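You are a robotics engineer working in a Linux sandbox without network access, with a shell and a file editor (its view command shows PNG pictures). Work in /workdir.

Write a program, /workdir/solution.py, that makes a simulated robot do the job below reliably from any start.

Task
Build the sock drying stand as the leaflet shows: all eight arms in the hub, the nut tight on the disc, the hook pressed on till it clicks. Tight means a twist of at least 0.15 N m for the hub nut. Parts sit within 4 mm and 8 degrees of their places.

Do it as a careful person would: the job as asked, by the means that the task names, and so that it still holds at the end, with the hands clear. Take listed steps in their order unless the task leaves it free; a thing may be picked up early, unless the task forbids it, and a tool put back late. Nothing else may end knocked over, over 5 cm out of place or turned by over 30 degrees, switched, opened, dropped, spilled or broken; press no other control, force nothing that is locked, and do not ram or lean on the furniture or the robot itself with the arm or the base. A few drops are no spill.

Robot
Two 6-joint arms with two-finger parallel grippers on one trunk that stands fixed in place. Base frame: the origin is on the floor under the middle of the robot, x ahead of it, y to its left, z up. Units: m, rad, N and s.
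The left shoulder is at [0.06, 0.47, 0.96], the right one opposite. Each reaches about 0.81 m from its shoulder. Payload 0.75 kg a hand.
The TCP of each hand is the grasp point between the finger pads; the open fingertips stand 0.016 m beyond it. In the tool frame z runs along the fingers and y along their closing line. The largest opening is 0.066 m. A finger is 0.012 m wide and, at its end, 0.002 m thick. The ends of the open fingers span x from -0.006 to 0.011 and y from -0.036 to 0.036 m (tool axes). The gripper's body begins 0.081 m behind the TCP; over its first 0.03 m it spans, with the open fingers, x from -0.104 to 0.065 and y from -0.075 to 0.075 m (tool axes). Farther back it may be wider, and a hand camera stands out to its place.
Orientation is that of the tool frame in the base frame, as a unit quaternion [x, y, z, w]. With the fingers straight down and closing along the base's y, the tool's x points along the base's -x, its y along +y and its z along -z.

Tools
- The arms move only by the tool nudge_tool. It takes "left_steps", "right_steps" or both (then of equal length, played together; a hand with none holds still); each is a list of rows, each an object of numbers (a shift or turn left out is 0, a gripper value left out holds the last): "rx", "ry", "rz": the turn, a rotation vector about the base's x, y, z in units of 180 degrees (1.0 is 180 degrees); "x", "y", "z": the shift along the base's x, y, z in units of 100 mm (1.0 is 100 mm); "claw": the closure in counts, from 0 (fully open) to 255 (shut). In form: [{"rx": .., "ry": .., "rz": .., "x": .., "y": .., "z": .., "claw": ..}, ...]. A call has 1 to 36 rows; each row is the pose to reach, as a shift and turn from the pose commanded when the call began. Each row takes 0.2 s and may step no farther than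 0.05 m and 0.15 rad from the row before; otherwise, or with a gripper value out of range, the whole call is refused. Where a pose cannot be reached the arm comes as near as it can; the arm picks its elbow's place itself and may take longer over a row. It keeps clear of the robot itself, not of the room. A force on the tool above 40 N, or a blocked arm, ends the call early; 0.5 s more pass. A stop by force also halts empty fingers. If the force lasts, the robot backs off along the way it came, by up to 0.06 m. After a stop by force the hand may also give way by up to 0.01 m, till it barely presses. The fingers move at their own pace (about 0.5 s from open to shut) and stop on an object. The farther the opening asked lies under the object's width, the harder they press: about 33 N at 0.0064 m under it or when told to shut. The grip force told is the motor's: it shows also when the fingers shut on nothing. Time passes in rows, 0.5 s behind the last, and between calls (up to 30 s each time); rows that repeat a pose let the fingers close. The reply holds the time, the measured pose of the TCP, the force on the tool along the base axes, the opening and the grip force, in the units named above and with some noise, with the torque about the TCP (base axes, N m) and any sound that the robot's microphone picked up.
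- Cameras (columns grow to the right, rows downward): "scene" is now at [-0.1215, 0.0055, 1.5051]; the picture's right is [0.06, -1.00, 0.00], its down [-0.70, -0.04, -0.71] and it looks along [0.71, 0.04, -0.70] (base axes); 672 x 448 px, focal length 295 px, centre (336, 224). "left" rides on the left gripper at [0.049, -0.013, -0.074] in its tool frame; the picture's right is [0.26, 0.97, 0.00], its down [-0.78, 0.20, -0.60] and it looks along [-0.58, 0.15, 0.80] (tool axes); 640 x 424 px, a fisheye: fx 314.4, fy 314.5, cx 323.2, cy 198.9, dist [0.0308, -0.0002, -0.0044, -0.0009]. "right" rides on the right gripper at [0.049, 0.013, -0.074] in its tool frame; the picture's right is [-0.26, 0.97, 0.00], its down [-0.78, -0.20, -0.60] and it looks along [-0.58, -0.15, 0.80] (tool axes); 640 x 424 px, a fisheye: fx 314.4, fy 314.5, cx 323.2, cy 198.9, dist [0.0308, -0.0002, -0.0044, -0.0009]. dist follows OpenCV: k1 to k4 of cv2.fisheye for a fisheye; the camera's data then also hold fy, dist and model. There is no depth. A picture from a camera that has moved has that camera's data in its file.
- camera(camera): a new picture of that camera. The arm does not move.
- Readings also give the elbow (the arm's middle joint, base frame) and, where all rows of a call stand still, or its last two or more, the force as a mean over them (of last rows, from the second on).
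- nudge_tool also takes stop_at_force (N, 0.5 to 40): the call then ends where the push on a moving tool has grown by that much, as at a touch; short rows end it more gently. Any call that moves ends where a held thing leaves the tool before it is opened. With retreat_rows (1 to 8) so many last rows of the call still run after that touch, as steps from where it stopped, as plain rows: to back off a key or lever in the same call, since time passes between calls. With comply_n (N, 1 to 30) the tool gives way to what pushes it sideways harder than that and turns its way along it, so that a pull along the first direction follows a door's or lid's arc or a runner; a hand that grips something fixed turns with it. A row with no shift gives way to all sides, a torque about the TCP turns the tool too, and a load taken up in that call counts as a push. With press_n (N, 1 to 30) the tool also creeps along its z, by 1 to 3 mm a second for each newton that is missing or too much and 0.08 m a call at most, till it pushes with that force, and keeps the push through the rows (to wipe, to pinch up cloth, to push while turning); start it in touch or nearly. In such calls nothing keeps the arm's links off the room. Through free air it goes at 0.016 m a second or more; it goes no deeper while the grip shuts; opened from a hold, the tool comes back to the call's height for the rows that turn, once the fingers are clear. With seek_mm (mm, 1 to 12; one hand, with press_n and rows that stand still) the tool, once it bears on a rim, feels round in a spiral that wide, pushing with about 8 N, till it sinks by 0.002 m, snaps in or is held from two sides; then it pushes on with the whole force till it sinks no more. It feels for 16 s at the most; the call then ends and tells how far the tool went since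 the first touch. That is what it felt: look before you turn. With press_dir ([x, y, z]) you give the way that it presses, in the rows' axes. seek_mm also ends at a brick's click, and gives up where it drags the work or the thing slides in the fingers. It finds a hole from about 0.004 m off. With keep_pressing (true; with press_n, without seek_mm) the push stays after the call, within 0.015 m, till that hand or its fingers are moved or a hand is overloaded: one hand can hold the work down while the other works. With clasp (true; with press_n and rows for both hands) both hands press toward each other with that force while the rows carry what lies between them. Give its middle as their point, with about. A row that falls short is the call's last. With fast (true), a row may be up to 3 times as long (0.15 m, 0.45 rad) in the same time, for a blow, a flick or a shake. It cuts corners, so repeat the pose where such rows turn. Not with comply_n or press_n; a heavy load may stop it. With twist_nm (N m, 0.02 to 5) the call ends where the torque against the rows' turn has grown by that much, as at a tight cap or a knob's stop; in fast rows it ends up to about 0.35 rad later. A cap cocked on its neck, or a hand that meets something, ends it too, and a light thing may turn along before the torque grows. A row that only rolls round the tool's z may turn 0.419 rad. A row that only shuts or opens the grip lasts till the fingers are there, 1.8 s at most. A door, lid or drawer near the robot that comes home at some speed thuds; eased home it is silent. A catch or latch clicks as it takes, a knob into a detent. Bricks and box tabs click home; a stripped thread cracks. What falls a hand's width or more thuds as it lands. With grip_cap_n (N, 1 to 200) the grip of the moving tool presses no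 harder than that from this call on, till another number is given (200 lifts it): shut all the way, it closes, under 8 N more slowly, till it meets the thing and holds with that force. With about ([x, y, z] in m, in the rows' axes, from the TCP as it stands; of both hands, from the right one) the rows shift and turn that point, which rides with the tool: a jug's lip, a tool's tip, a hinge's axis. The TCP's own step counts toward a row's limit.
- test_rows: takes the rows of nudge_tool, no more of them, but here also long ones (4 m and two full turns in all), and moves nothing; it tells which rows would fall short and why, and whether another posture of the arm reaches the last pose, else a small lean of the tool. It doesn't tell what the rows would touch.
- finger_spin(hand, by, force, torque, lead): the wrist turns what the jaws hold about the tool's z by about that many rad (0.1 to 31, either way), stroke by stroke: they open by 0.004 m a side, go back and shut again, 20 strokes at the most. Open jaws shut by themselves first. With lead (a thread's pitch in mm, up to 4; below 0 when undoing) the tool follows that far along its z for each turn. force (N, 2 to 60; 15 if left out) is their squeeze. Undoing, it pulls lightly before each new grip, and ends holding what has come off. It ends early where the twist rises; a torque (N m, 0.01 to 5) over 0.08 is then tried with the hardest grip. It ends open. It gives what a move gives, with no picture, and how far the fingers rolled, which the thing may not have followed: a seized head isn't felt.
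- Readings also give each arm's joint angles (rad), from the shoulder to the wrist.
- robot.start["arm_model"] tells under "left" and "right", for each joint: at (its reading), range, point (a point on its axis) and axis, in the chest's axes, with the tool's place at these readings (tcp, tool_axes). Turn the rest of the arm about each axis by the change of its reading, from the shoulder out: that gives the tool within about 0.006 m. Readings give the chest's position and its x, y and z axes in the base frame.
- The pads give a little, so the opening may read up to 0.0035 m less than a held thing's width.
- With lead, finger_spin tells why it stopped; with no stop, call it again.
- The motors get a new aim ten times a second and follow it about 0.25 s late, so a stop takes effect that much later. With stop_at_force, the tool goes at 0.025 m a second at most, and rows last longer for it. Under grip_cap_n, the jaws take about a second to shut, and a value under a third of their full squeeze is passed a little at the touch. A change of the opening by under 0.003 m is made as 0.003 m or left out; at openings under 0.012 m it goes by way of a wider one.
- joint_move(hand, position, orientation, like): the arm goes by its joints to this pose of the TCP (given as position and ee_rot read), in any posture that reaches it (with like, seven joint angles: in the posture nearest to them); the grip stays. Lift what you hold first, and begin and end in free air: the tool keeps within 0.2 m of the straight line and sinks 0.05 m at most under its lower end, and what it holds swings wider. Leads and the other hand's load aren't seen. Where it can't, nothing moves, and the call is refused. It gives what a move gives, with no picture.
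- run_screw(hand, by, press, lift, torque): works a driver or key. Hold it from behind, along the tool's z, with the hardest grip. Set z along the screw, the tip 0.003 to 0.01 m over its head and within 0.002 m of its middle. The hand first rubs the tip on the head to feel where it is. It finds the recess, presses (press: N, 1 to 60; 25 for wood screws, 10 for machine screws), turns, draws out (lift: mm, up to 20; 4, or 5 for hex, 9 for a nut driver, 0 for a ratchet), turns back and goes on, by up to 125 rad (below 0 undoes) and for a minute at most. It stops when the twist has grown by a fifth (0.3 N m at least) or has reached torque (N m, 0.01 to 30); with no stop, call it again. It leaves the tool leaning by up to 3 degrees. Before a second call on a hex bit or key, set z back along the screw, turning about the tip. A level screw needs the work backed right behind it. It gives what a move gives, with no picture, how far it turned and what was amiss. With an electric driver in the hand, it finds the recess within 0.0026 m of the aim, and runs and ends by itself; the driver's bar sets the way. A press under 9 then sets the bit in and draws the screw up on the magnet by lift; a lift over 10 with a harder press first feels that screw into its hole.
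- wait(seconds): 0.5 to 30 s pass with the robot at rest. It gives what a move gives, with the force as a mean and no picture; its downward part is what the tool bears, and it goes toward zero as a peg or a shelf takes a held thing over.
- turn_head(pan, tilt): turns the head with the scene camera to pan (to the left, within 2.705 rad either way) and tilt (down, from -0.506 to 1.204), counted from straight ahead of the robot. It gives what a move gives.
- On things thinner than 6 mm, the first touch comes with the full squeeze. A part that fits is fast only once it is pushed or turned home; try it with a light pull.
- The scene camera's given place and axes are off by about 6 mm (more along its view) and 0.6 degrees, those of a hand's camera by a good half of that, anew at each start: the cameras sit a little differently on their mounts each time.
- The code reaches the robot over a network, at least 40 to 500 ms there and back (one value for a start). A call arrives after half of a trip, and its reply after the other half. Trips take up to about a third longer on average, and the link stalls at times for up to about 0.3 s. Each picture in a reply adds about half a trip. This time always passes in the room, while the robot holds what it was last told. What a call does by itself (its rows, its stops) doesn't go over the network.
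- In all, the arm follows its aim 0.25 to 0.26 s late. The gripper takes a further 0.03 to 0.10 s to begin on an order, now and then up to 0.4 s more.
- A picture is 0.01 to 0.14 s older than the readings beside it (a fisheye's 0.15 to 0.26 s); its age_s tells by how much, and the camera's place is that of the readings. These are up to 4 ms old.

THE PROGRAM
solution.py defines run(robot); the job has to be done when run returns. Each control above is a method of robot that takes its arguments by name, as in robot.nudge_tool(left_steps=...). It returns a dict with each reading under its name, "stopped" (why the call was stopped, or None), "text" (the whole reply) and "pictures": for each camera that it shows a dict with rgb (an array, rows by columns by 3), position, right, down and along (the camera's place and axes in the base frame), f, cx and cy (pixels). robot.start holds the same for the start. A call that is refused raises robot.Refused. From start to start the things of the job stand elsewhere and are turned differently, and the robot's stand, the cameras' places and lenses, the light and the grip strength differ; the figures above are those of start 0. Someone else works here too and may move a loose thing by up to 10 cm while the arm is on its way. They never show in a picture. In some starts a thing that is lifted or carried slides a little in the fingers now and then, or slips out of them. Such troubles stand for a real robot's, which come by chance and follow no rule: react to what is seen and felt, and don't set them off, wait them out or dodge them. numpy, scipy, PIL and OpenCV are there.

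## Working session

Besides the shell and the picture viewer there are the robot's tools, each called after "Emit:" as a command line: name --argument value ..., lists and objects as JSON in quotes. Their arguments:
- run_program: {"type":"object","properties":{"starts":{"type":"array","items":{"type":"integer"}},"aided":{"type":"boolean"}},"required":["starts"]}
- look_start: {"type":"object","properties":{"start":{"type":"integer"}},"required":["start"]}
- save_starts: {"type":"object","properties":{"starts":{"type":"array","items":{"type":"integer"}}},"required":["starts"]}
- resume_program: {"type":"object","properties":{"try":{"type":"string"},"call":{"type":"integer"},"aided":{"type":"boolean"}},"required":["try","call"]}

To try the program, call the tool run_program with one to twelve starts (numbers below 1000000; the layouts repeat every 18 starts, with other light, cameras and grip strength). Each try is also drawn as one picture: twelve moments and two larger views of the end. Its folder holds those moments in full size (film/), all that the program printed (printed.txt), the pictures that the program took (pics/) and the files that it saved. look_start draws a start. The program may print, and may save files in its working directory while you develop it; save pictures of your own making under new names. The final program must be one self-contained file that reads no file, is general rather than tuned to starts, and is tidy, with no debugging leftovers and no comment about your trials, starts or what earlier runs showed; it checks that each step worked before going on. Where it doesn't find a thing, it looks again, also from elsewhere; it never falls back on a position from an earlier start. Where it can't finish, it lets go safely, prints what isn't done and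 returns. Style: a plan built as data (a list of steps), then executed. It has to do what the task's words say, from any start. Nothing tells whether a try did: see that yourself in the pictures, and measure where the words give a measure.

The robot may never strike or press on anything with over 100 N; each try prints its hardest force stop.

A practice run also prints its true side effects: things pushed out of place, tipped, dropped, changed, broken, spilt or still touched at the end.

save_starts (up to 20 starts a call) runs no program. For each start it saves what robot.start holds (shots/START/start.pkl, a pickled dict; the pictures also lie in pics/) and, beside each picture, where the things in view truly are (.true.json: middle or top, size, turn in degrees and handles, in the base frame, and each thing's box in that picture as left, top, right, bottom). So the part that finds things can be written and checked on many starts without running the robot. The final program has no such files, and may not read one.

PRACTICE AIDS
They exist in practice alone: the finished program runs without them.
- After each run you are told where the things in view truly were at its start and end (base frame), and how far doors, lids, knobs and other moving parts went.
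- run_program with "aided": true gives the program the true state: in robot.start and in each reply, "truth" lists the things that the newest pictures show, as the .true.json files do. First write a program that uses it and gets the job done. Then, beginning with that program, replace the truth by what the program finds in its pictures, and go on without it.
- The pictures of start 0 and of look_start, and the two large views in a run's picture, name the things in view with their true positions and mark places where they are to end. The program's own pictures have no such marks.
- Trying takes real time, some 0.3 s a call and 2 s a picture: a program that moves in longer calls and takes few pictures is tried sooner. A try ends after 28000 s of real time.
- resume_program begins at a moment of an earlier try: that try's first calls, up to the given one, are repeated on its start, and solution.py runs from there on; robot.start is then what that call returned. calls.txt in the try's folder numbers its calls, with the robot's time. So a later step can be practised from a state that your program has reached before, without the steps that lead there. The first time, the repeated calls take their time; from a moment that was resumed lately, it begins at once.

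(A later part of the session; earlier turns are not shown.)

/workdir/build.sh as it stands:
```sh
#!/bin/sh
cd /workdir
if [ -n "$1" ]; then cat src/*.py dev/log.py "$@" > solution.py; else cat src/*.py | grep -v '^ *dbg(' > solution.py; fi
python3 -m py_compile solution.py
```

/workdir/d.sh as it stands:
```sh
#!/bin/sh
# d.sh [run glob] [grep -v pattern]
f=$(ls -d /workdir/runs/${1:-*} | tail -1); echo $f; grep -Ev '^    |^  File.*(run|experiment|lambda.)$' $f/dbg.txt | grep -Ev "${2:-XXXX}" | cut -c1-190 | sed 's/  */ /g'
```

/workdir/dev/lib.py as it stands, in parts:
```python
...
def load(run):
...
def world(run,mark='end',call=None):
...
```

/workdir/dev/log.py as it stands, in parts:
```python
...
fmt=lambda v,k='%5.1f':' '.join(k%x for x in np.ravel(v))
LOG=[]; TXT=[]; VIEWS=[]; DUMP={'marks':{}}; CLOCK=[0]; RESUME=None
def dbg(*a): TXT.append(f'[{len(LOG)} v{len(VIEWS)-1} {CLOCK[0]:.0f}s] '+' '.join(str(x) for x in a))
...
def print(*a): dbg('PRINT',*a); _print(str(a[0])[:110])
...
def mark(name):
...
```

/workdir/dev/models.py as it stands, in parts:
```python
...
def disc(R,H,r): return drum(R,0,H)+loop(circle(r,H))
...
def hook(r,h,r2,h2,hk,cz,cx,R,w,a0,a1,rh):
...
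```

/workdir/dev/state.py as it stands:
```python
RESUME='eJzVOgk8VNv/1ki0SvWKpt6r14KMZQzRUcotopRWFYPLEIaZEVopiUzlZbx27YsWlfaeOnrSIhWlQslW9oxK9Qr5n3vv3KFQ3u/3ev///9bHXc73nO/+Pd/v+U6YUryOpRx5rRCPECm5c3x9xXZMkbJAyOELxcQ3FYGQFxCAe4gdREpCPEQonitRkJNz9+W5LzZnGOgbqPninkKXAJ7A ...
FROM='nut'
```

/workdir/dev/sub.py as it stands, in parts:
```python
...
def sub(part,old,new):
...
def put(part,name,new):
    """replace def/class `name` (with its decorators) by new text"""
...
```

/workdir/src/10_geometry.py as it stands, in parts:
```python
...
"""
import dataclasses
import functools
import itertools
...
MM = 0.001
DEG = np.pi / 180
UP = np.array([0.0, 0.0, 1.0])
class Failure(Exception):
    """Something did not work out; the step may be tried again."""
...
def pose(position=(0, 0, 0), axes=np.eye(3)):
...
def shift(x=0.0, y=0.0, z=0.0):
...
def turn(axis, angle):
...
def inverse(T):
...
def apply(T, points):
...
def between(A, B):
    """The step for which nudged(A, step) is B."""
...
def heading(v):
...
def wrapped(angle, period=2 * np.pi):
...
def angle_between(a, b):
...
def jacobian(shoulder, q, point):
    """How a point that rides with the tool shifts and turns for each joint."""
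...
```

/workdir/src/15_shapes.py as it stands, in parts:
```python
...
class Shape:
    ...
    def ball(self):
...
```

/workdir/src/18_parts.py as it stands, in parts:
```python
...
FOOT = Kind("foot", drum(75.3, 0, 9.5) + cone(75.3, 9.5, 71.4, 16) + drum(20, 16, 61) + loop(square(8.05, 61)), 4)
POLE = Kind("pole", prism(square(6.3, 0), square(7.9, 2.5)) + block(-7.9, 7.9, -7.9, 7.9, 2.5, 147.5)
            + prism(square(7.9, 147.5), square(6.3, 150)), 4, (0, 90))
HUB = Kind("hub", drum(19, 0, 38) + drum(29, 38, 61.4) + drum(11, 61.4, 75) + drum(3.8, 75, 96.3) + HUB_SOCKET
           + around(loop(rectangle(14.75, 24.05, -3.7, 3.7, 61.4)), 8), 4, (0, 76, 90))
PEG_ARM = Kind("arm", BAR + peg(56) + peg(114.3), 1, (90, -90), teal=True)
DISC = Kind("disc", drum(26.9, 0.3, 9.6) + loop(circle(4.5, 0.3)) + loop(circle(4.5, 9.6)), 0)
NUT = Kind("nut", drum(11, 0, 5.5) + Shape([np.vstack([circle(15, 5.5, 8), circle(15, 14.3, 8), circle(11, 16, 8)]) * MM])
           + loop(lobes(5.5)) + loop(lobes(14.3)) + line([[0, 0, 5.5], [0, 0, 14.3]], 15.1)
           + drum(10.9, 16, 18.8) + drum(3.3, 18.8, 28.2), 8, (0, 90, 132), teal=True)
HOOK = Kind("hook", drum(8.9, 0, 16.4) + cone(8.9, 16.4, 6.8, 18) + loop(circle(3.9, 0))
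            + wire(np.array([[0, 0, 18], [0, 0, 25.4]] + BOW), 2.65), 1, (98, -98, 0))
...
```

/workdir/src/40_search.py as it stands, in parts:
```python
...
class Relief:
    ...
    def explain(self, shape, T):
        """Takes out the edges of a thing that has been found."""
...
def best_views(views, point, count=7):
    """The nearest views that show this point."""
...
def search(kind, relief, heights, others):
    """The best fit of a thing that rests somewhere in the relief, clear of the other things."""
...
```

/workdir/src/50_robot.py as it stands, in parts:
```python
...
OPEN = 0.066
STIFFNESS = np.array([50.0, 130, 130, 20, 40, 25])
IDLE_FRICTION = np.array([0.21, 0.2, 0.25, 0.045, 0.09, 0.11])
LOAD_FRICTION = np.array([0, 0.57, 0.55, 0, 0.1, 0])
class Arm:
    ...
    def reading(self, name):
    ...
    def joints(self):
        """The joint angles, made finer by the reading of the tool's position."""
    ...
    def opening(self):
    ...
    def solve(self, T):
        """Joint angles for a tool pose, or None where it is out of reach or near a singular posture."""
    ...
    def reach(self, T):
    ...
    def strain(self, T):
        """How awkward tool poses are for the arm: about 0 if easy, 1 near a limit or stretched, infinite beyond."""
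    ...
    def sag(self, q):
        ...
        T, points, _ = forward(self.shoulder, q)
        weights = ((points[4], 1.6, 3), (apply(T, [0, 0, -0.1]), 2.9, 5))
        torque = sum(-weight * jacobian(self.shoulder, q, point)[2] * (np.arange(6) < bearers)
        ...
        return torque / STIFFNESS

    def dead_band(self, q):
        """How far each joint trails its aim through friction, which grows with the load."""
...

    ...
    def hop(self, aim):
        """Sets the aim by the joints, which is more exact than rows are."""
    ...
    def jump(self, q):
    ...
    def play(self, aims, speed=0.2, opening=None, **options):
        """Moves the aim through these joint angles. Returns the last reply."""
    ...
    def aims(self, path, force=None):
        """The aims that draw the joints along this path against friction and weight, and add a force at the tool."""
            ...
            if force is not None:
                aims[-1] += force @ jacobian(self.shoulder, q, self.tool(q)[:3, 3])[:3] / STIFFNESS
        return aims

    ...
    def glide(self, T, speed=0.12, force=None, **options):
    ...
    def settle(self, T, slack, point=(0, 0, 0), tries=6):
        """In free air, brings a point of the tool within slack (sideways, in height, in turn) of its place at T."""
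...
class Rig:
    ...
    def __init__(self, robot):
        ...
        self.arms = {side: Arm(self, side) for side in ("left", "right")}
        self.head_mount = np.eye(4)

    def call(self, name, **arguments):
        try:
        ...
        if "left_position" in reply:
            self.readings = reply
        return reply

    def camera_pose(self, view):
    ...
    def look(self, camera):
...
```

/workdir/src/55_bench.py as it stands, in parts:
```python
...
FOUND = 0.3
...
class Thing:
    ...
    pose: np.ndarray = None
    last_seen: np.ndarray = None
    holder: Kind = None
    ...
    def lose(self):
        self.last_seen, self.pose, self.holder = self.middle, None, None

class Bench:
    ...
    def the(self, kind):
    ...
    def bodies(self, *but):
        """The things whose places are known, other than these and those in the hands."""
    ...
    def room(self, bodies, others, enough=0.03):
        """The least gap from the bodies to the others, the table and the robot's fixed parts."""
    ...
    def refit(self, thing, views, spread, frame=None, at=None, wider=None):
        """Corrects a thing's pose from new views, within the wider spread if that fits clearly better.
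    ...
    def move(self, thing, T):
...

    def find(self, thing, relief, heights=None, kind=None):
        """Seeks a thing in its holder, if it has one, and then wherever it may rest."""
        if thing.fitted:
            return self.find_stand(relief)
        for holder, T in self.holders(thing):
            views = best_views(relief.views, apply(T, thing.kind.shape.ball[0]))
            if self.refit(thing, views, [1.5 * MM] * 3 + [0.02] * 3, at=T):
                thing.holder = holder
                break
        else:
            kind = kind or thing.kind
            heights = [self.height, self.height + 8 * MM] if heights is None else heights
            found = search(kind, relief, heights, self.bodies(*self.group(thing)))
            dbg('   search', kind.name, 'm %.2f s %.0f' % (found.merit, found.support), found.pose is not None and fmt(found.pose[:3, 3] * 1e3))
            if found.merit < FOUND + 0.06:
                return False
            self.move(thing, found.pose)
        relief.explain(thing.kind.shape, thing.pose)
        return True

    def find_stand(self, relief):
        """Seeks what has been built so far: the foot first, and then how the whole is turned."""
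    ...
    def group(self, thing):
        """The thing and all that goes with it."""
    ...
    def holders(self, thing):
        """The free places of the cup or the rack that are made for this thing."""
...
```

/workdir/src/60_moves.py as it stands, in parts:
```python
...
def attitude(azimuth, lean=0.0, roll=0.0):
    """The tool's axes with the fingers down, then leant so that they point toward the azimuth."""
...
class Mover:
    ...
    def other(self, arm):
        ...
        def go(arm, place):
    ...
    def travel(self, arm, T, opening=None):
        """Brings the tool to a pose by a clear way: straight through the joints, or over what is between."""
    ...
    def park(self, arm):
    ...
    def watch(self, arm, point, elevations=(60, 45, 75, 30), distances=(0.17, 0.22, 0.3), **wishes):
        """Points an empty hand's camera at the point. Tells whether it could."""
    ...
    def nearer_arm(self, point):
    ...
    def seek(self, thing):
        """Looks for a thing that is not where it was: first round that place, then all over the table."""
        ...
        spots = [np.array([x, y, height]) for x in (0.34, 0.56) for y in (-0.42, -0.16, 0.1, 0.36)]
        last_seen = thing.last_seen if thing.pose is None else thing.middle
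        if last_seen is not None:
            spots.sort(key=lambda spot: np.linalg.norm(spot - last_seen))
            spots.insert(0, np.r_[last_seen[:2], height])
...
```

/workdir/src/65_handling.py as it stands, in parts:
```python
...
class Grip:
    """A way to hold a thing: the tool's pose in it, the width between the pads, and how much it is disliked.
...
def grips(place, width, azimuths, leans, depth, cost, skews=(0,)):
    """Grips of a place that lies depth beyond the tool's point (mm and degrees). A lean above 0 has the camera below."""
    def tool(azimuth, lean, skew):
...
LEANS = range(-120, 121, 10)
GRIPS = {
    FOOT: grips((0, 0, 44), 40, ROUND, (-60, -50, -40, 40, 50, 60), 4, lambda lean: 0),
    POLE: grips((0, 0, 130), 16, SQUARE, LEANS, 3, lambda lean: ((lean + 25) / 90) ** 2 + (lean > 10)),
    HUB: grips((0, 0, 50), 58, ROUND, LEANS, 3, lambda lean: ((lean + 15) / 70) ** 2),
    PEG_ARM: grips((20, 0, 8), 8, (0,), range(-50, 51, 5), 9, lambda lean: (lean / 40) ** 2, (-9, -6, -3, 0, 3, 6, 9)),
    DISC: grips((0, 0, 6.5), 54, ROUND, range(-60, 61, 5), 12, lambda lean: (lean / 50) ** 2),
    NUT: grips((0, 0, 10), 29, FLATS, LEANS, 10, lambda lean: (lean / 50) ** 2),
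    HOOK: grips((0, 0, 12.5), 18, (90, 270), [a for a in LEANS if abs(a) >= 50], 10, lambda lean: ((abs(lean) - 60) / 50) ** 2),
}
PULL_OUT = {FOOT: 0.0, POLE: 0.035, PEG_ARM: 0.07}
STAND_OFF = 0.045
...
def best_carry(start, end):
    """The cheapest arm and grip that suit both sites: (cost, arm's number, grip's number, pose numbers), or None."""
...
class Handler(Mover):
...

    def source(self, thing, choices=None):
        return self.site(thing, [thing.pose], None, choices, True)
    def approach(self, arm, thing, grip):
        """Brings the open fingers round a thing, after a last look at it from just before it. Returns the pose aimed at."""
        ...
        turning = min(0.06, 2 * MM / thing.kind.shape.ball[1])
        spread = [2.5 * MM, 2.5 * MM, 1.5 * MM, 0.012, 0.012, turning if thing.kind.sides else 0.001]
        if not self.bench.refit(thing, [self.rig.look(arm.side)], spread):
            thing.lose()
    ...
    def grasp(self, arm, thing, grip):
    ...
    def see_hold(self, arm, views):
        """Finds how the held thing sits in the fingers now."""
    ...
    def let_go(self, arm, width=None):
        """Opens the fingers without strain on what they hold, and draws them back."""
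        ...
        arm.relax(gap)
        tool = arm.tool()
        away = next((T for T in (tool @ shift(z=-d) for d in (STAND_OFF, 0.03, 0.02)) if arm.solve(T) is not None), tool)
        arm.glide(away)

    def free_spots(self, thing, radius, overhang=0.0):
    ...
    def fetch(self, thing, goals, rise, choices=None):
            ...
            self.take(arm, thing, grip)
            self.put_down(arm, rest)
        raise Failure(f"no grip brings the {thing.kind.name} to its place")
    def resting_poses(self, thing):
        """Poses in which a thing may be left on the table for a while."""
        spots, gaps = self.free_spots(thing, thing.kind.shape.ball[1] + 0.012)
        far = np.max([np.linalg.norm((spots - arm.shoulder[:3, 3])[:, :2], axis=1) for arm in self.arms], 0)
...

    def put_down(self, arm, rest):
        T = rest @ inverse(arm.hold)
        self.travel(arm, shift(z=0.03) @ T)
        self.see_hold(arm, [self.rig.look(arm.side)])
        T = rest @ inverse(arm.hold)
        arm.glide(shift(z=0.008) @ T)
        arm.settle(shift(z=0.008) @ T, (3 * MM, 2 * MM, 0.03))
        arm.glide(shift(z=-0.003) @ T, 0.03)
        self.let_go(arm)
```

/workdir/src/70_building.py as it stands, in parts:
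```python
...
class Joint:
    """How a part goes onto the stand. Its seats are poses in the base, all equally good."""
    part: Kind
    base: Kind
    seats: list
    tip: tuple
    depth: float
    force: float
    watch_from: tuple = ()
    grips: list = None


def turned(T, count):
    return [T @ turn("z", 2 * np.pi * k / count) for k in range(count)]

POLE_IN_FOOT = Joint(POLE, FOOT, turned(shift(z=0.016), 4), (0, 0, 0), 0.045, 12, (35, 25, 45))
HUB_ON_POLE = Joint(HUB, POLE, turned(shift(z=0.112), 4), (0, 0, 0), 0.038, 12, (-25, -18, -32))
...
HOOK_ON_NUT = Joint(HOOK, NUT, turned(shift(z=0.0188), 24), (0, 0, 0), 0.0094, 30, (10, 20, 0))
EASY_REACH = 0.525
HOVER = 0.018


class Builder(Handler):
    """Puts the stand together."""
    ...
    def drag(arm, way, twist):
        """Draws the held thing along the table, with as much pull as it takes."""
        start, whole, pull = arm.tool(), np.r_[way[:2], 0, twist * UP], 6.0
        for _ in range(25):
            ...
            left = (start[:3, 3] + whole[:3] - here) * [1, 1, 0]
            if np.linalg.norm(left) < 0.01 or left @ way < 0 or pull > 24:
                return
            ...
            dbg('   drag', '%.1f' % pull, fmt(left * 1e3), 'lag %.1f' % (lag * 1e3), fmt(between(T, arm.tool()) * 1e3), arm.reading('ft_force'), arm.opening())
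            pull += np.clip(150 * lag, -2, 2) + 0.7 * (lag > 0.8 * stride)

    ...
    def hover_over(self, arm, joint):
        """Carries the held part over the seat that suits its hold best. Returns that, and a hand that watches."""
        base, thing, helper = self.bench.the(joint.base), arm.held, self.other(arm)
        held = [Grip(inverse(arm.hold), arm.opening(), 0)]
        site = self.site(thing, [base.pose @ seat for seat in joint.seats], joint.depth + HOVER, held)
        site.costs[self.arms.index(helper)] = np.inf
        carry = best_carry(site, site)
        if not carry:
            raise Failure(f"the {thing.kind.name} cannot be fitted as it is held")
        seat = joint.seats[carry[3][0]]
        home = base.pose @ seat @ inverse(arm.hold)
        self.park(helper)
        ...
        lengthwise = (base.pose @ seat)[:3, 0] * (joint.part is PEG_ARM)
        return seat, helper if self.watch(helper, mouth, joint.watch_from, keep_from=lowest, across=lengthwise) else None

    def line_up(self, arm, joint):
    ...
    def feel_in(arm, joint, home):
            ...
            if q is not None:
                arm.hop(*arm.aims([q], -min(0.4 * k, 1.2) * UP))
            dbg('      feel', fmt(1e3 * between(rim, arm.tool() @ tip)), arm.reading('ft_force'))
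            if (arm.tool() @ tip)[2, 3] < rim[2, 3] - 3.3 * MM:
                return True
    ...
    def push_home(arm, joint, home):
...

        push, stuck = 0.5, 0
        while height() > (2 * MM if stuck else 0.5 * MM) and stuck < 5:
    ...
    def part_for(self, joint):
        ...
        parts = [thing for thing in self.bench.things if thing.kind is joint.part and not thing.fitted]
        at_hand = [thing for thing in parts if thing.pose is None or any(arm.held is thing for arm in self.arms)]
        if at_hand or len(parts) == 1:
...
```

```bash
cd /workdir && cat > /tmp/p.py <<'E'
exec(open('/workdir/dev/sub.py').read())
sub('55_','''        self.last_seen, self.pose, self.holder = self.middle, None, None''','''        self.last_pose, self.pose, self.holder = self.pose, None, None''')
sub('55_','''    last_seen: np.ndarray = None''','''    last_pose: np.ndarray = None''')
put('55_','find','''
    def find(self, thing, relief, heights=None, kind=None):
        """Seeks a thing where it was, in its holder, if it has one, and then wherever it may rest."""
        if thing.fitted:
            return self.find_stand(relief)
        for holder, T in [(None, thing.last_pose)] * (thing.last_pose is not None) + self.holders(thing):
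            views = best_views(relief.views, apply(T, thing.kind.shape.ball[0]))
            if self.refit(thing, views, [1.5 * MM] * 3 + [0.02] * 3, at=T):
                thing.holder = holder
                break
        else:
            kind = kind or thing.kind
            heights = [self.height, self.height + 8 * MM] if heights is None else heights
            found = search(kind, relief, heights, self.bodies(*self.group(thing)))
            dbg('   search', kind.name, 'm %.2f s %.0f' % (found.merit, found.support), found.pose is not None and fmt(found.pose[:3, 3] * 1e3))
            if found.merit < FOUND + 0.06:
                return False
            self.move(thing, found.pose)
        relief.explain(thing.kind.shape, thing.pose)
        return True
''')
sub('60_','''        last_seen = thing.last_seen if thing.pose is None else thing.middle
        if last_seen is not None:
''','''        last_pose = thing.last_pose if thing.pose is None else thing.pose
        if last_pose is not None:
            last_seen = apply(last_pose, thing.kind.shape.ball[0])
''')
sub('50_','''        self.head_mount = np.eye(4)

''','''        self.head_mount, self.sounds = np.eye(4), ""

''')
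sub('50_','''            self.readings = reply
''','''            self.readings = reply
        self.sounds += str(reply.get("heard", ""))
''')
sub('65_','''    HOOK: grips((0, 0, 12.5), 18, (90, 270), [a for a in LEANS if abs(a) >= 50], 10, lambda lean: ((abs(lean) - 60) / 50) ** 2),
}
PULL_OUT = {FOOT: 0.0, POLE: 0.035, PEG_ARM: 0.07}''','''    HOOK: (grips((0, 0, 12.5), 18, (90, 270), [a for a in LEANS if abs(a) >= 50], 10, lambda lean: ((abs(lean) - 60) / 50) ** 2)
           + grips((0, 0, 11), 18, (0, 180), range(-50, 51, 10), 10, lambda lean: (lean / 50) ** 2)),
}
PULL_OUT = {FOOT: 0.0, POLE: 0.055, HUB: 0.048, PEG_ARM: 0.07}''')
sub('65_','''        spread = [2.5 * MM, 2.5 * MM, 1.5 * MM, 0.012, 0.012, turning if thing.kind.sides else 0.001]
        if not self.bench.refit(thing, [self.rig.look(arm.side)], spread):''','''        spread = np.array([2.5 * MM, 2.5 * MM, 1.5 * MM, 0.012, 0.012, turning if thing.kind.sides else 0.001])
        if not self.bench.refit(thing, [self.rig.look(arm.side)], spread, wider=spread * [3, 3, 1, 1, 1, 3]):''')
sub('70_','''    """How a part goes onto the stand. Its seats are poses in the base, all equally good."""
    part: Kind
    base: Kind
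    seats: list
    tip: tuple
    depth: float
    force: float
    watch_from: tuple = ()
    grips: list = None
''','''    """How a part goes onto the stand.

    Its seats are the poses in the base at which it comes to rest, all equally good. Its tip meets the base depth
    above a seat. The other hand watches from one of the elevations (degrees)."""
    part: Kind
    base: Kind
    seats: list
    depth: float
    force: float
    elevations: tuple = (10, 20, 0)
    tip: tuple = (0, 0, 0)
''')
s=open(find('70_')).read(); a=s.index('POLE_IN_FOOT = '); b=s.index('EASY_REACH =')
s=s[:a]+'''POLE_IN_FOOT = Joint(POLE, FOOT, turned(shift(z=0.016), 4), 0.045, 12, (35, 25, 45))
HUB_ON_POLE = Joint(HUB, POLE, turned(shift(z=0.112), 4), 0.038, 12, (-25, -18, -32))
ARM_IN_HUB = [Joint(PEG_ARM, HUB, [turn("z", angle * DEG) @ shift(0.0194, 0, 0.0614)], 0.017, 6, (20, 30, 10), (0, 0, -0.017))
              for angle in (0, 180, 90, 270, 45, 225, 135, 315)]
DISC_ON_HUB = Joint(DISC, HUB, turned(shift(z=0.076), 24), 0.021, 3)
NUT_ON_STUD = Joint(NUT, DISC, turned(shift(z=0.0166), 24), 0.004, 2)
HOOK_ON_PIN = Joint(HOOK, NUT, turned(shift(z=0.0206), 24), 0.0076, 3)
'''+s[b:]
s=s.replace('joint.watch_from','joint.elevations').replace("rim[2, 3] - 3.3 * MM:","rim[2, 3] - min(3.3 * MM, 0.6 * joint.depth):")
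s=s.replace("HOVER = 0.018\n","HOVER = 0.018\nPITCH = 1.25 * MM\nTIGHT = 0.32\n")
open(find('70_'),'w').write(s)
put('70_','mount','''
    def insert(self, thing, joint):
        """Fetches the part, sets it into a seat and lets it go. Then it looks how the part sits."""
        base = self.bench.the(joint.base)
        arm = self.carrier(thing) or self.fetch(thing, [base.pose @ seat for seat in joint.seats], joint.depth + HOVER)
        seat, helper = self.line_up(arm, joint)
        home = base.pose @ seat @ inverse(arm.hold)
        if not self.feel_in(arm, joint, home):
            raise Failure(f"the {joint.part.name} does not find its way in")
        if self.push_home(arm, joint, home) > max(joint.depth / 2, 4 * MM):
            raise Failure(f"the {joint.part.name} sticks")
        self.let_go(arm)
        views = [self.rig.look(hand.side) for hand in (arm, helper) if hand]
        self.bench.refit(base, views, [1.5 * MM] * 3 + [0.006, 0.006, 0.03])
        snug, loose = [1.5 * MM] * 3 + [0.03] * 3, [2 * MM, 2 * MM, 8 * MM, 0.08, 0.08, 0.08]
        if not self.bench.refit(thing, views, snug, thing.pose, wider=loose):
            thing.lose()
            self.seek(thing)

    def sits(self, thing, joint):
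        """Tells whether the part, as last seen, rests in a seat."""
        T = inverse(self.bench.the(joint.base).pose @ joint.seats[0]) @ thing.pose
        dbg('   sits', fmt(1e3 * between(np.eye(4), T))) if abs(T[2, 3]) < 0.05 else 0
        return (not self.carrier(thing) and np.linalg.norm(T[:2, 3]) < 3 * MM and T[2, 3] < 3 * MM
                and angle_between(T[:3, 2], UP) < 8 * DEG)

    def mount(self, joint, fasten=None):
        thing = self.part_for(joint)
        if thing.pose is None:
            self.seek(thing)
        if not self.sits(thing, joint):
            self.insert(thing, joint)
        if not self.sits(thing, joint):
            raise Failure(f"the {joint.part.name} does not sit right")
        if fasten:
            fasten(self, thing)
        if joint.part is PEG_ARM:
            thing.pose = self.bench.the(joint.base).pose @ joint.seats[0]
        thing.holder, self.rig.sounds = FOOT, ""

    def wrench_grip(self, nut):
        """The arm and the grip, from as straight above as can be, that leave the wrist half a turn to go."""
        options = []
        for arm, lean in itertools.product(self.arms, range(0, 19, 2)):
            azimuth = heading(nut.middle - arm.shoulder[:3, 3])
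            roll = wrapped(azimuth - heading(nut.pose[:3, 0]) - np.pi / 8, np.pi / 4) - np.pi / 2
            T = pose(apply(nut.pose, 0.01 * UP)) @ attitude(azimuth, lean * DEG, roll) @ shift(z=-0.01)
            cost = arm.strain(np.array([T, T @ shift(z=-STAND_OFF)])).max() + (lean / 6) ** 2
            options.append((cost, arm, inverse(nut.pose) @ T))
        _, arm, T = min(options, key=lambda option: option[0])
        return arm, Grip(T, 0.029, 0, T)

    def tighten(self, nut):
        """Runs the nut down by half turns of the wrist, till the twist has grown by TIGHT beyond the wrist's friction."""
        def roll(angle):
            arm.hop(arm.aim + angle * np.eye(6)[5])
            return -arm.reading("wrist_torque") @ arm.tool()[:3, 2]

        arm, grip = self.wrench_grip(nut)
        start = self.approach(arm, nut, grip)
        friction, twist = np.median([roll(np.pi / 16) for _ in range(3)]), 0.0
        lowest = self.bench.the(DISC).pose[2, 3] + 0.0296
        for _ in range(24):
            arm.settle(start, (0.8 * MM, 1.2 * MM, 0.02), 0.01 * UP, 3)
            arm.grip(0)
            rolled = 0
            while rolled < 16 and twist < TIGHT:
                stride = min(4 if twist < TIGHT / 3 else 1, 16 - rolled)
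                rolled, twist = rolled + stride, roll(stride * np.pi / 16) - friction
                dbg('      roll', rolled, '%.2f' % twist, fmt(1e3 * between(start, arm.tool())[:3]), arm.opening(), arm.reading('ft_force'))
            dbg('   stroke', _, rolled, '%.2f %.2f' % (friction, twist), arm.opening())
            nut.pose = nut.pose @ shift(z=-PITCH * rolled / 32) @ turn("z", -rolled * np.pi / 16)
            if twist >= TIGHT:
                break
            arm.grip(0.04)
            start[2, 3] = max(start[2, 3] - PITCH / 2, lowest)
        self.let_go(arm)
        seated = self.bench.the(DISC).pose @ shift(z=0.0096)
        seen = self.see_on(nut, self.bench.the(DISC))
        if not seen or twist < TIGHT or np.linalg.norm(between(seated, nut.pose)[:3]) > 3 * MM:
            raise Failure("the nut is not tight on the disc")

    def see_on(self, thing, base):
        """Looks from the side at a part and the one under it. Tells whether both are there."""
        arm = self.nearer_arm(thing.middle)
        self.park(self.other(arm))
        self.watch(arm, thing.pose[:3, 3], (15, 25, 35, 45))
        views = [self.rig.look(arm.side)]
        thing.pose = inverse(base.pose) @ thing.pose
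        found = self.bench.refit(base, views, [1.5 * MM] * 3 + [0.006, 0.006, 0.001])
        thing.pose = base.pose @ thing.pose
        return found and self.bench.refit(thing, views, [MM, MM, 3 * MM, 0.02, 0.02, 0.1], thing.pose)

    def press_on(self, hook):
        """Takes the hook from above and bears down on it, harder and harder, till it clicks."""
        def clicked():
            return "snap" in self.rig.sounds or "click" in self.rig.sounds

        if clicked():
            return
        site = self.site(hook, [hook.pose], 0, [grip for grip in GRIPS[HOOK] if grip.pose[2, 2] < -0.6])
        carry = best_carry(site, site)
        if not carry:
            raise Failure("no grip suits the hook")
        arm = self.arms[carry[1]]
        self.grasp(arm, hook, site.choices[carry[2]])
        q = arm.joints()
        for push in np.arange(3, 27, 1.5):
            arm.play(arm.aims([q], -push * UP))
            dbg('   press', push, fmt(1e3 * between(arm.tool(q), arm.tool())), arm.reading('ft_force'))
            if clicked() or arm.reading("ft_force")[2] > 36:
                break
        arm.play(arm.aims([q]))
        self.let_go(arm)
        if not clicked():
            raise Failure("the hook has not clicked")
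''')
sub('65_','''    def source(self''','''    def carrier(self, thing):
        return next((arm for arm in self.arms if arm.held is thing), None)

    def source(self''')
sub('70_','''thing.pose is None or any(arm.held is thing for arm in self.arms)]''','''thing.holder is None]''')
E
python3 /tmp/p.py; grep -n "choices" src/65_handling.py
```

```text
48:    def __init__(self, mover, thing, poses, rise, choices, taking):
49:        self.mover, self.thing, self.poses, self.rise, self.choices = mover, thing, poses, rise, choices
50:        tools = np.array(poses) @ np.array([grip.askew if taking else grip.pose for grip in choices])[:, None]
60:        arm, grip, bench = self.mover.arms[index[0]], self.choices[index[1]], self.mover.bench
74:    liking = np.array([grip.cost for grip in start.choices])
88:    def site(self, thing, poses, rise=None, choices=None, taking=False):
90:        return Site(self, thing, poses, rise, choices or GRIPS[thing.kind], taking)
95:    def source(self, thing, choices=None):
96:        return self.site(thing, [thing.pose], None, choices, True)
160:    def fetch(self, thing, goals, rise, choices=None):
165:            start, end = self.source(thing, choices), self.site(thing, goals, rise, choices)
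170:                self.take(self.arms[direct[1]], thing, start.choices[direct[2]])
193:        leave, retake = self.site(thing, rests), self.site(thing, rests, None, end.choices)
195:            legs = [(np.array([grip.cost for grip in far.choices]) + far.costs.min(2))[..., None] + near.costs
205:                return total[k], self.arms[first[0]], start.choices[first[1]], rests[k]
```

```bash
cd /workdir && cat > /tmp/a.py <<'E'
exec(open('/workdir/dev/lib.py').read())
for run,a,b in (('026',33,43),('025',31,38)):
    L,V,D=load(run+'*'); w=world(run,'on'); arm=w.arms[1]
    for c in L[a-1:b]:
        if 'aim' not in c: continue
        r=c['r']; q=c['q']; J=jacobian(arm.shoulder,q,arm.tool(q)[:3,3]); tau=np.r_[r['right_ft_force'],r['right_wrist_torque']]@J
        print(fmt((c['aim']-q+c['sag'])*1e3,'%5.0f'),'|',fmt(-tau,'%6.2f'),'|',fmt((q-L[a]['q'] if 'q' in L[a] else q-L[a+1]['q'])*1e3,'%4.0f'))
E
python3 /tmp/a.py
```

```text
    6   -17     8     3     0    -5 |   1.89  -2.37   0.47  -0.32   1.59  -0.02 |   -0    1   -2   -2    3    4
    3    -5     7   -15    -8    -1 |   1.20   0.03   1.53  -0.95   0.72  -0.20 |    0    0    0    0    0    0
    3     4    -1   -29    -8     8 |  -0.33   1.54   0.55  -0.38  -0.55  -0.11 |    0   -1   -1   -5   -0    0
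    3    29    13   -27   -17    -1 |  -1.24   6.05   2.50  -1.07  -2.28  -0.02 |    0    4  -10  -16    3    9
    4    22    25   -34   -20   -12 |   0.62   5.76   4.80  -2.38  -0.89  -0.21 |   -0   -3   -3  -23   -0   11
    3    51    30   -48   -24    -7 |  -0.05  10.57   6.93  -3.08  -2.43  -0.09 |    1   -2   -3  -23   -2    6
    3    59    35   -62   -30    -7 |  -0.45  12.67   7.46  -3.55  -3.31  -0.25 |    1   -2   -2  -23   -2    6
    3    66    40   -71   -33    -5 |  -0.75  14.68   9.18  -4.21  -3.67  -0.23 |    1   -1   -2  -28   -4    4
    3    74    45   -82   -39    -5 |  -0.91  16.60   9.60  -4.46  -4.30  -0.22 |    1   -1   -2  -30   -4    4
    3    82    51   -95   -45    -3 |  -0.56  18.39  11.12  -5.26  -4.69  -0.32 |    1   -1   -2  -31   -4    2
   -6   -17     8    -1    -1     8 |  -1.98  -1.52   1.12   0.58   1.58   0.04 |    1    2   -3   -4    4   -1
   -3    -1     8    16    -7     3 |  -0.97   0.76   1.61   0.90   0.44   0.09 |    0    0    0    0    0    0
    5    26    10    35   -15     1 |   1.27   6.11   2.55   1.19  -2.07   0.02 |    0    6   -9    3    4    2
    5    27    23    49   -13    -8 |  -0.28   6.27   5.29   2.55  -0.90  -0.06 |    0   -4    0   11   -6    2
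    5    56    25    66   -24    -5 |   1.25  11.83   6.39   3.11  -3.42  -0.01 |    1    1   -8   15   -3   -1
    5    68    46    88   -32    -5 |  -0.08  15.57  10.68   5.09  -2.97   0.05 |    0    1   -8   15   -3   -1
    6    80    53   109   -39    -5 |   0.23  19.06  13.05   6.40  -3.59   0.11 |   -0    1   -8   16   -5   -1
```

```bash
cd /workdir && ./d.sh '011*' | grep drag | head -8
```

```text
[9 v0 97s] drag 6.0 -126.1 30.8 0.0 lag 10.5 8.1 -11.0 -3.7 -3.8 1.7 -17.4 [18.4 1.3 -0.1] 0.0398
[10 v0 98s] drag 7.6 -100.2 33.5 0.0 lag 1.6 -0.3 -5.7 -8.5 -11.3 6.6 4.4 [18.2 -0.2 -1.1] 0.0398
[11 v0 100s] drag 7.8 -66.8 28.1 0.0 lag -5.1 -6.5 -2.4 -10.9 -13.1 16.9 14.7 [16.5 -1.9 -1.6] 0.039
[12 v0 101s] drag 7.0 -28.0 16.9 0.0 lag -14.0 -14.2 3.5 -10.9 -16.9 14.1 40.7 [ 8.5 -1.3 -2.9] 0.0361
[30 v4 130s] drag 6.0 -49.4 24.0 0.0 lag 20.0 16.5 -11.6 -2.0 -0.6 -4.5 -28.0 [18. -2.6 -3.4] 0.0398
[31 v4 131s] drag 8.0 -34.4 20.3 0.0 lag 0.1 -2.1 -3.9 -6.3 -5.0 4.4 12.6 [15.8 1.1 -3.3] 0.0398
```

```bash
cd /workdir && cat > /tmp/p.py <<'E'
exec(open('/workdir/dev/sub.py').read())
sub('50_','[50.0, 130, 130, 20, 40, 25]','[100.0, 260, 260, 40, 80, 28]')
sub('50_','[0.21, 0.2, 0.25, 0.045, 0.09, 0.11]','[0.42, 0.4, 0.5, 0.09, 0.18, 0.12]')
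sub('50_','(points[4], 1.6, 3), (apply(T, [0, 0, -0.1]), 2.9, 5)','(points[4], 3.2, 3), (apply(T, [0, 0, -0.1]), 5.8, 5)')
sub('50_','''                aims[-1] += force @ jacobian(self.shoulder, q, self.tool(q)[:3, 3])[:3] / STIFFNESS
''','''                aims[-1] += self.flex(q, force)
''')
sub('50_','''    def dead_band(self''','''    def flex(self, q, force):
        """How far each joint's aim has to lie beyond it for the tool to exert this force."""
        return force @ jacobian(self.shoulder, q, self.tool(q)[:3, 3])[:3] / STIFFNESS

    def dead_band(self''')
sub('70_','twist * UP], 6.0','twist * UP], 12.0'); sub('70_','pull > 24','pull > 30')
sub('70_','np.clip(150 * lag, -2, 2) + 0.7 * (','np.clip(300 * lag, -4, 4) + 1.4 * (')
sub('70_','min(0.4 * k, 1.2)','min(0.8 * k, 2.4)'); sub('70_','push, stuck = 0.5, 0','push, stuck = 1.0, 0')
sub('70_','0.045, 12,','0.045, 22,'); sub('70_','0.038, 12,','0.038, 22,'); sub('70_','0.017, 6,','0.017, 12,')
sub('70_','0.021, 3)','0.021, 6)'); sub('70_','0.004, 2)','0.004, 3)'); sub('70_','0.0076, 3)','0.0076, 4)')
sub('70_','''        views = [self.rig.look(hand.side) for hand in (arm, helper) if hand]
        self.bench.refit(base, views, [1.5 * MM] * 3 + [0.006, 0.006, 0.03])
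''','''        self.see_seat(thing, base, (arm, helper))

    def see_seat(self, thing, base, hands):
        """Finds a part that has been let go, and the one under it."""
        views = [self.rig.look(hand.side) for hand in hands if hand]
        self.bench.refit(base, views, [1.5 * MM] * 3 + [0.006, 0.006, 0.03])
''')
put('70_','see_on','')
put('70_','tighten','''
    def tighten(self, nut):
        """Runs the nut down by half turns of the wrist, till the twist has grown by TIGHT beyond the wrist's friction."""
        def roll(aim, sixteenths):
            arm.hop(aim + sixteenths * np.pi / 16 * np.eye(6)[5])
            return -arm.reading("wrist_torque") @ arm.tool()[:3, 2]

        def gap():
            return nut.pose[2, 3] - disc.pose[2, 3] - 0.0096

        disc, (arm, grip) = self.bench.the(DISC), self.wrench_grip(nut)
        start = self.approach(arm, nut, grip)
        friction, twist = np.median([roll(arm.aim, 1) for _ in range(3)]), 0.0
        for _ in range(24):
            arm.hop(*arm.aims([arm.reach(start)]))
            arm.settle(start, (0.8 * MM, 1.2 * MM, 0.02), 0.01 * UP, 3)
            arm.grip(0)
            aim, rolled = arm.aim + arm.flex(arm.joints(), -2 * UP), 0
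            while rolled < 16 and twist < TIGHT:
                rolled = min(rolled + (4 if twist < TIGHT / 3 else 1), 16)
                twist = roll(aim, rolled) - friction
                dbg('      roll', rolled, '%.2f' % twist, fmt(1e3 * between(start, arm.tool())[:3]), arm.opening(), arm.reading('ft_force'))
            dbg('   stroke', _, rolled, '%.2f %.2f' % (friction, twist), arm.opening())
            sunk = shift(z=-min(PITCH * rolled / 32, gap()))
            start, nut.pose = sunk @ start, sunk @ nut.pose @ turn("z", -rolled * np.pi / 16)
            if twist >= TIGHT:
                break
            arm.grip(0.04)
        self.let_go(arm, grip.width)
        self.watch(arm, nut.pose[:3, 3], (15, 25, 35, 45))
        self.see_seat(nut, disc, [arm])
        dbg('   gap %.1f' % (1e3 * gap()))
        if twist < TIGHT or abs(gap()) > 2 * MM:
            raise Failure("the nut is not tight on the disc")
''')
sub('70_','np.arange(3, 27, 1.5)','range(6, 48, 3)')
sub('65_','''    def source(self, thing, choices=None):
        return self.site(thing, [thing.pose], None, choices, True)''','''    def source(self, thing):
        return self.site(thing, [thing.pose], taking=True)''')
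sub('65_','def fetch(self, thing, goals, rise, choices=None)','def fetch(self, thing, goals, rise)')
sub('65_','self.source(thing, choices), self.site(thing, goals, rise, choices)','self.source(thing), self.site(thing, goals, rise)')
sub('65_','''        leave, retake = self.site(thing, rests), self.site(thing, rests, None, end.choices)
''','''        leave = retake = self.site(thing, rests)
''')
sub('65_','''        """Poses in which a thing may be left on the table for a while."""
''','''        """Poses in which a thing may be left for a while."""
        if thing.kind is PEG_ARM:
            return [T for _, T in self.bench.holders(thing)]
''')
put('65_','put_down','''
    def put_down(self, arm, rest):
        self.park(self.other(arm))
        self.travel(arm, shift(z=PULL_OUT.get(arm.held.kind, 0.03)) @ rest @ inverse(arm.hold))
        with contextlib.suppress(Failure):
            self.see_hold(arm, [self.rig.look(arm.side)])
        T = rest @ inverse(arm.hold)
        arm.glide(shift(z=0.02) @ T)
        arm.settle(shift(z=0.02) @ T, (MM, 2 * MM, 0.03))
        arm.glide(shift(z=-0.003) @ T, 0.03)
        self.let_go(arm)

    def lay_aside(self, arm):
        """Puts the held thing down wherever that suits its hold best."""
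        rests = self.resting_poses(arm.held)
        self.put_down(arm, rests[self.best_place(arm, rests)])

    def best_place(self, arm, poses, rise=None):
        """The number of the pose to which the held thing is brought most easily."""
        site = self.site(arm.held, poses, rise, [Grip(inverse(arm.hold), arm.opening(), 0)])
        site.costs[self.arms.index(self.other(arm))] = np.inf
        carry = best_carry(site, site)
        if not carry:
            raise Failure(f"the {arm.held.kind.name} cannot be placed as it is held")
        return carry[3][0]

    def recover(self, empty_handed):
        """After a failure: frees the hands from where they are, and notes what has slipped out of them."""
        for arm in self.arms:
            if not arm.in_step:
                arm.jump(arm.joints())
            if arm.held:
                arm.grip(0)
            if arm.held and arm.opening() < 2 * MM:
                print(f"The {arm.held.kind.name} has slipped out of the fingers.")
                arm.held.pose = arm.tool() @ arm.hold
                arm.held.lose()
                arm.held = None
            if self.room(arm, arm.joints(), arm.opening(), self.bench.bodies()) < 0.01:
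                if arm.held:
                    self.back_off(arm, 0.06 * UP)
                else:
                    self.let_go(arm)
            if arm.held and empty_handed:
                self.lay_aside(arm)
''')
sub('65_','''        tool = arm.tool()
        away = next((T for T in (tool @ shift(z=-d) for d in (STAND_OFF, 0.03, 0.02)) if arm.solve(T) is not None), tool)
        arm.glide(away)
''','''        self.back_off(arm, -STAND_OFF * arm.tool()[:3, 2])

    @staticmethod
    def back_off(arm, way):
        """Moves the tool straight along this way, as far as the arm reaches."""
        tool = arm.tool()
        arm.glide(next((T for T in (pose(share * way) @ tool for share in (1, 0.7, 0.45)) if arm.solve(T) is not None), tool))
''')
sub('70_','''        base, thing, helper = self.bench.the(joint.base), arm.held, self.other(arm)
        held = [Grip(inverse(arm.hold), arm.opening(), 0)]
        site = self.site(thing, [base.pose @ seat for seat in joint.seats], joint.depth + HOVER, held)
        site.costs[self.arms.index(helper)] = np.inf
        carry = best_carry(site, site)
        if not carry:
            raise Failure(f"the {thing.kind.name} cannot be fitted as it is held")
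        seat = joint.seats[carry[3][0]]
''','''        base, helper = self.bench.the(joint.base), self.other(arm)
        seat = joint.seats[self.best_place(arm, [base.pose @ seat for seat in joint.seats], joint.depth + HOVER)]
''')
sub('70_','''mouth):
            raise''','''mouth):
            self.seek(base)
            raise''')
sub('10_','import dataclasses\n','import contextlib\nimport dataclasses\n')
open('/workdir/src/90_plan.py','w').write('''# ---------------------------------------------------------------- the plan

PLAN = [
    ("find the parts", Builder.get_bearings),
    ("place the foot", Builder.place_foot),
    ("pole into the foot", Builder.mount, POLE_IN_FOOT),
    ("hub onto the pole", Builder.mount, HUB_ON_POLE),
    *((f"arm {number} into the hub", Builder.mount, joint) for number, joint in enumerate(ARM_IN_HUB, 1)),
    ("disc onto the hub", Builder.mount, DISC_ON_HUB),
    ("nut tight on the disc", Builder.mount, NUT_ON_STUD, Builder.tighten),
    ("hook pressed on till it clicks", Builder.mount, HOOK_ON_PIN, Builder.press_on),
]
LAST_STEP = ("hands clear", Builder.clear_hands)
TRIES = 6


def carry_out(builder, name, action, *arguments):
    """Does a step, and does it anew where it fails. Tells whether it got done."""
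    dbg('STEP', name)
    for failures in range(TRIES):
        try:
            if failures:
                builder.recover(empty_handed=failures % 3 == 0)
            action(builder, *arguments)
            dbg(mark(''.join(name.split()[:1 + name.startswith('arm')])) or '')
            return True
        except Failure as failure:
            print(f"Trouble with '{name}': {failure}.")
            dbg(mark(f'fail{len(LOG)}') or '')
    return False


def run(robot):
    builder = Builder(robot)
    undone = list(itertools.dropwhile(lambda step: carry_out(builder, *step), PLAN))
    if not carry_out(builder, *LAST_STEP):
        undone.append(LAST_STEP)
    print("Not done: " + "; ".join(step[0] for step in undone) if undone else "The stand is built.")
''')
sub('65_','''    def recover(self''','''    def clear_hands(self):
        self.recover(empty_handed=True)
        for arm in self.arms:
            self.park(arm)

    def recover(self''')
E
python3 /tmp/p.py; cat > dev/go.py <<'E'
if RESUME:
    _k=[''.join(s[0].split()[:1+s[0].startswith('arm')]) for s in PLAN]
    if FROM.startswith('fail'):
        _i=_k.index(AT); _s=PLAN[_i]; _first=[1]
        def _f(w,*a):
            if _first: _first.pop(); raise Failure('resumed')
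            _s[1](w,*a)
        PLAN[:]=[(_s[0],_f,*_s[2:])]+PLAN[_i+1:]
    else: PLAN[:]=PLAN[_k.index(FROM)+1:]
if globals().get('UNTIL'): PLAN[:]=PLAN[:[''.join(s[0].split()[:1+s[0].startswith('arm')]) for s in PLAN].index(UNTIL)+1]
E
./build.sh dev/go.py
```

```text
(no output)
```

Emit:
run_program --starts '[0,3]' --aided true

```text
start 0: the program ran to its end; ended at 1246 s after 779 calls; force stops 2, the hardest at 54 N; side effects: none; picture: runs/027_start0/film.png
truly, at the start (base frame, m): sock stand foot middle [0.56, 0.007, 0.774], turned 132.0 degrees; square pole middle [0.603, -0.385, 0.827], turned -96.0 degrees; sock stand hub middle [0.504, -0.329, 0.8], turned 64.0 degrees; peg arm middle [0.436, 0.251, 0.788], turned -82.0 degrees; peg arm middle [0.471, 0.257, 0.788], turned -82.0 degrees; peg arm middle [0.507, 0.262, 0.788], turned -82.0 degrees; peg arm middle [0.543, 0.267, 0.788], turned -82.0 degrees; peg arm middle [0.578, 0.272, 0.788], turned -82.0 degrees; peg arm middle [0.614, 0.278, 0.788], turned -82.0 degrees; peg arm middle [0.649, 0.283, 0.788], turned -82.0 degrees; peg arm middle [0.685, 0.288, 0.788], turned -82.0 degrees; locking disc middle [0.667, -0.381, 0.749], turned 37.0 degrees; hub nut middle [0.426, -0.396, 0.766], turned 64.0 degrees; sock stand hook middle [0.344, -0.323, 0.75], turned -111.0 degrees
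truly, at the end (base frame, m): sock stand foot middle [0.431, 0.065, 0.774], turned 118.0 degrees; square pole middle [0.43, 0.065, 0.835], turned -152.0 degrees; sock stand hub middle [0.431, 0.066, 0.92], turned -152.0 degrees; peg arm middle [0.358, 0.028, 0.916], turned -153.0 degrees; peg arm middle [0.393, 0.138, 0.916], turned 118.0 degrees; peg arm middle [0.455, 0.143, 0.916], turned 72.0 degrees; peg arm middle [0.353, 0.09, 0.916], turned 162.0 degrees; peg arm middle [0.503, 0.103, 0.916], turned 27.0 degrees; peg arm middle [0.468, -0.007, 0.916], turned -63.0 degrees; peg arm middle [0.406, -0.012, 0.916], turned -108.0 degrees; peg arm middle [0.508, 0.041, 0.916], turned -18.0 degrees; locking disc middle [0.431, 0.065, 0.953], turned 163.0 degrees; hub nut middle [0.431, 0.066, 0.972], turned -57.0 degrees; sock stand hook middle [0.43, 0.065, 1.008], turned -169.0 degrees
Trouble with 'hub onto the pole': the hub does not find its way in.
Trouble with 'hub onto the pole': the hub does not find its way in.
Trouble with 'arm 4 into the hub': the arm does not find its way in.
Trouble with 'arm 4 into the hub': the arm does not find its way in.
Trouble with 'hook pressed on till it clicks': stopped in row 1 (right hand): the force on the tool passed its
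Trouble with 'hook pressed on till it clicks': stopped in row 1 (right hand): the force on the tool passed its
The stand is built.

start 3: the program ran to its end; ended at 1120 s after 657 calls; force stops 0; side effects: none; picture: runs/027_start3/film.png
truly, at the start (base frame, m): sock stand foot middle [0.413, 0.037, 0.768], turned -129.0 degrees; square pole middle [0.583, -0.352, 0.82], turned -96.0 degrees; sock stand hub middle [0.541, -0.244, 0.794], turned -114.0 degrees; peg arm middle [0.313, 0.339, 0.781], turned -100.0 degrees; peg arm middle [0.348, 0.333, 0.781], turned -100.0 degrees; peg arm middle [0.384, 0.327, 0.781], turned -100.0 degrees; peg arm middle [0.419, 0.321, 0.781], turned -100.0 degrees; peg arm middle [0.455, 0.315, 0.781], turned -100.0 degrees; peg arm middle [0.49, 0.309, 0.781], turned -100.0 degrees; peg arm middle [0.526, 0.303, 0.781], turned -100.0 degrees; peg arm middle [0.561, 0.297, 0.781], turned -100.0 degrees; locking disc middle [0.318, -0.307, 0.742], turned 67.0 degrees; hub nut middle [0.487, -0.322, 0.76], turned 17.0 degrees; sock stand hook middle [0.353, -0.395, 0.744], turned -130.0 degrees; arm board middle [0.436, 0.314, 0.768], turned -100.0 degrees; hub board middle [0.498, -0.298, 0.751], turned -96.0 degrees
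truly, at the end (base frame, m): sock stand foot middle [0.335, 0.034, 0.768], turned -133.0 degrees; square pole middle [0.335, 0.034, 0.828], turned -133.0 degrees; sock stand hub middle [0.336, 0.034, 0.914], turned -43.0 degrees; peg arm middle [0.277, 0.091, 0.909], turned 135.0 degrees; peg arm middle [0.392, 0.092, 0.909], turned 45.0 degrees; peg arm middle [0.394, -0.023, 0.909], turned -45.0 degrees; peg arm middle [0.279, -0.024, 0.909], turned -134.0 degrees; peg arm middle [0.254, 0.033, 0.909], turned -179.0 degrees; peg arm middle [0.417, 0.035, 0.909], turned 0.0 degrees; peg arm middle [0.336, -0.047, 0.909], turned -90.0 degrees; peg arm middle [0.336, 0.115, 0.909], turned 90.0 degrees; locking disc middle [0.335, 0.034, 0.946], turned 61.0 degrees; hub nut middle [0.336, 0.034, 0.965], turned -100.0 degrees; sock stand hook middle [0.335, 0.034, 1.001], turned -159.0 degrees
Trouble with 'arm 5 into the hub': the arm does not sit right.
The stand is built.
```

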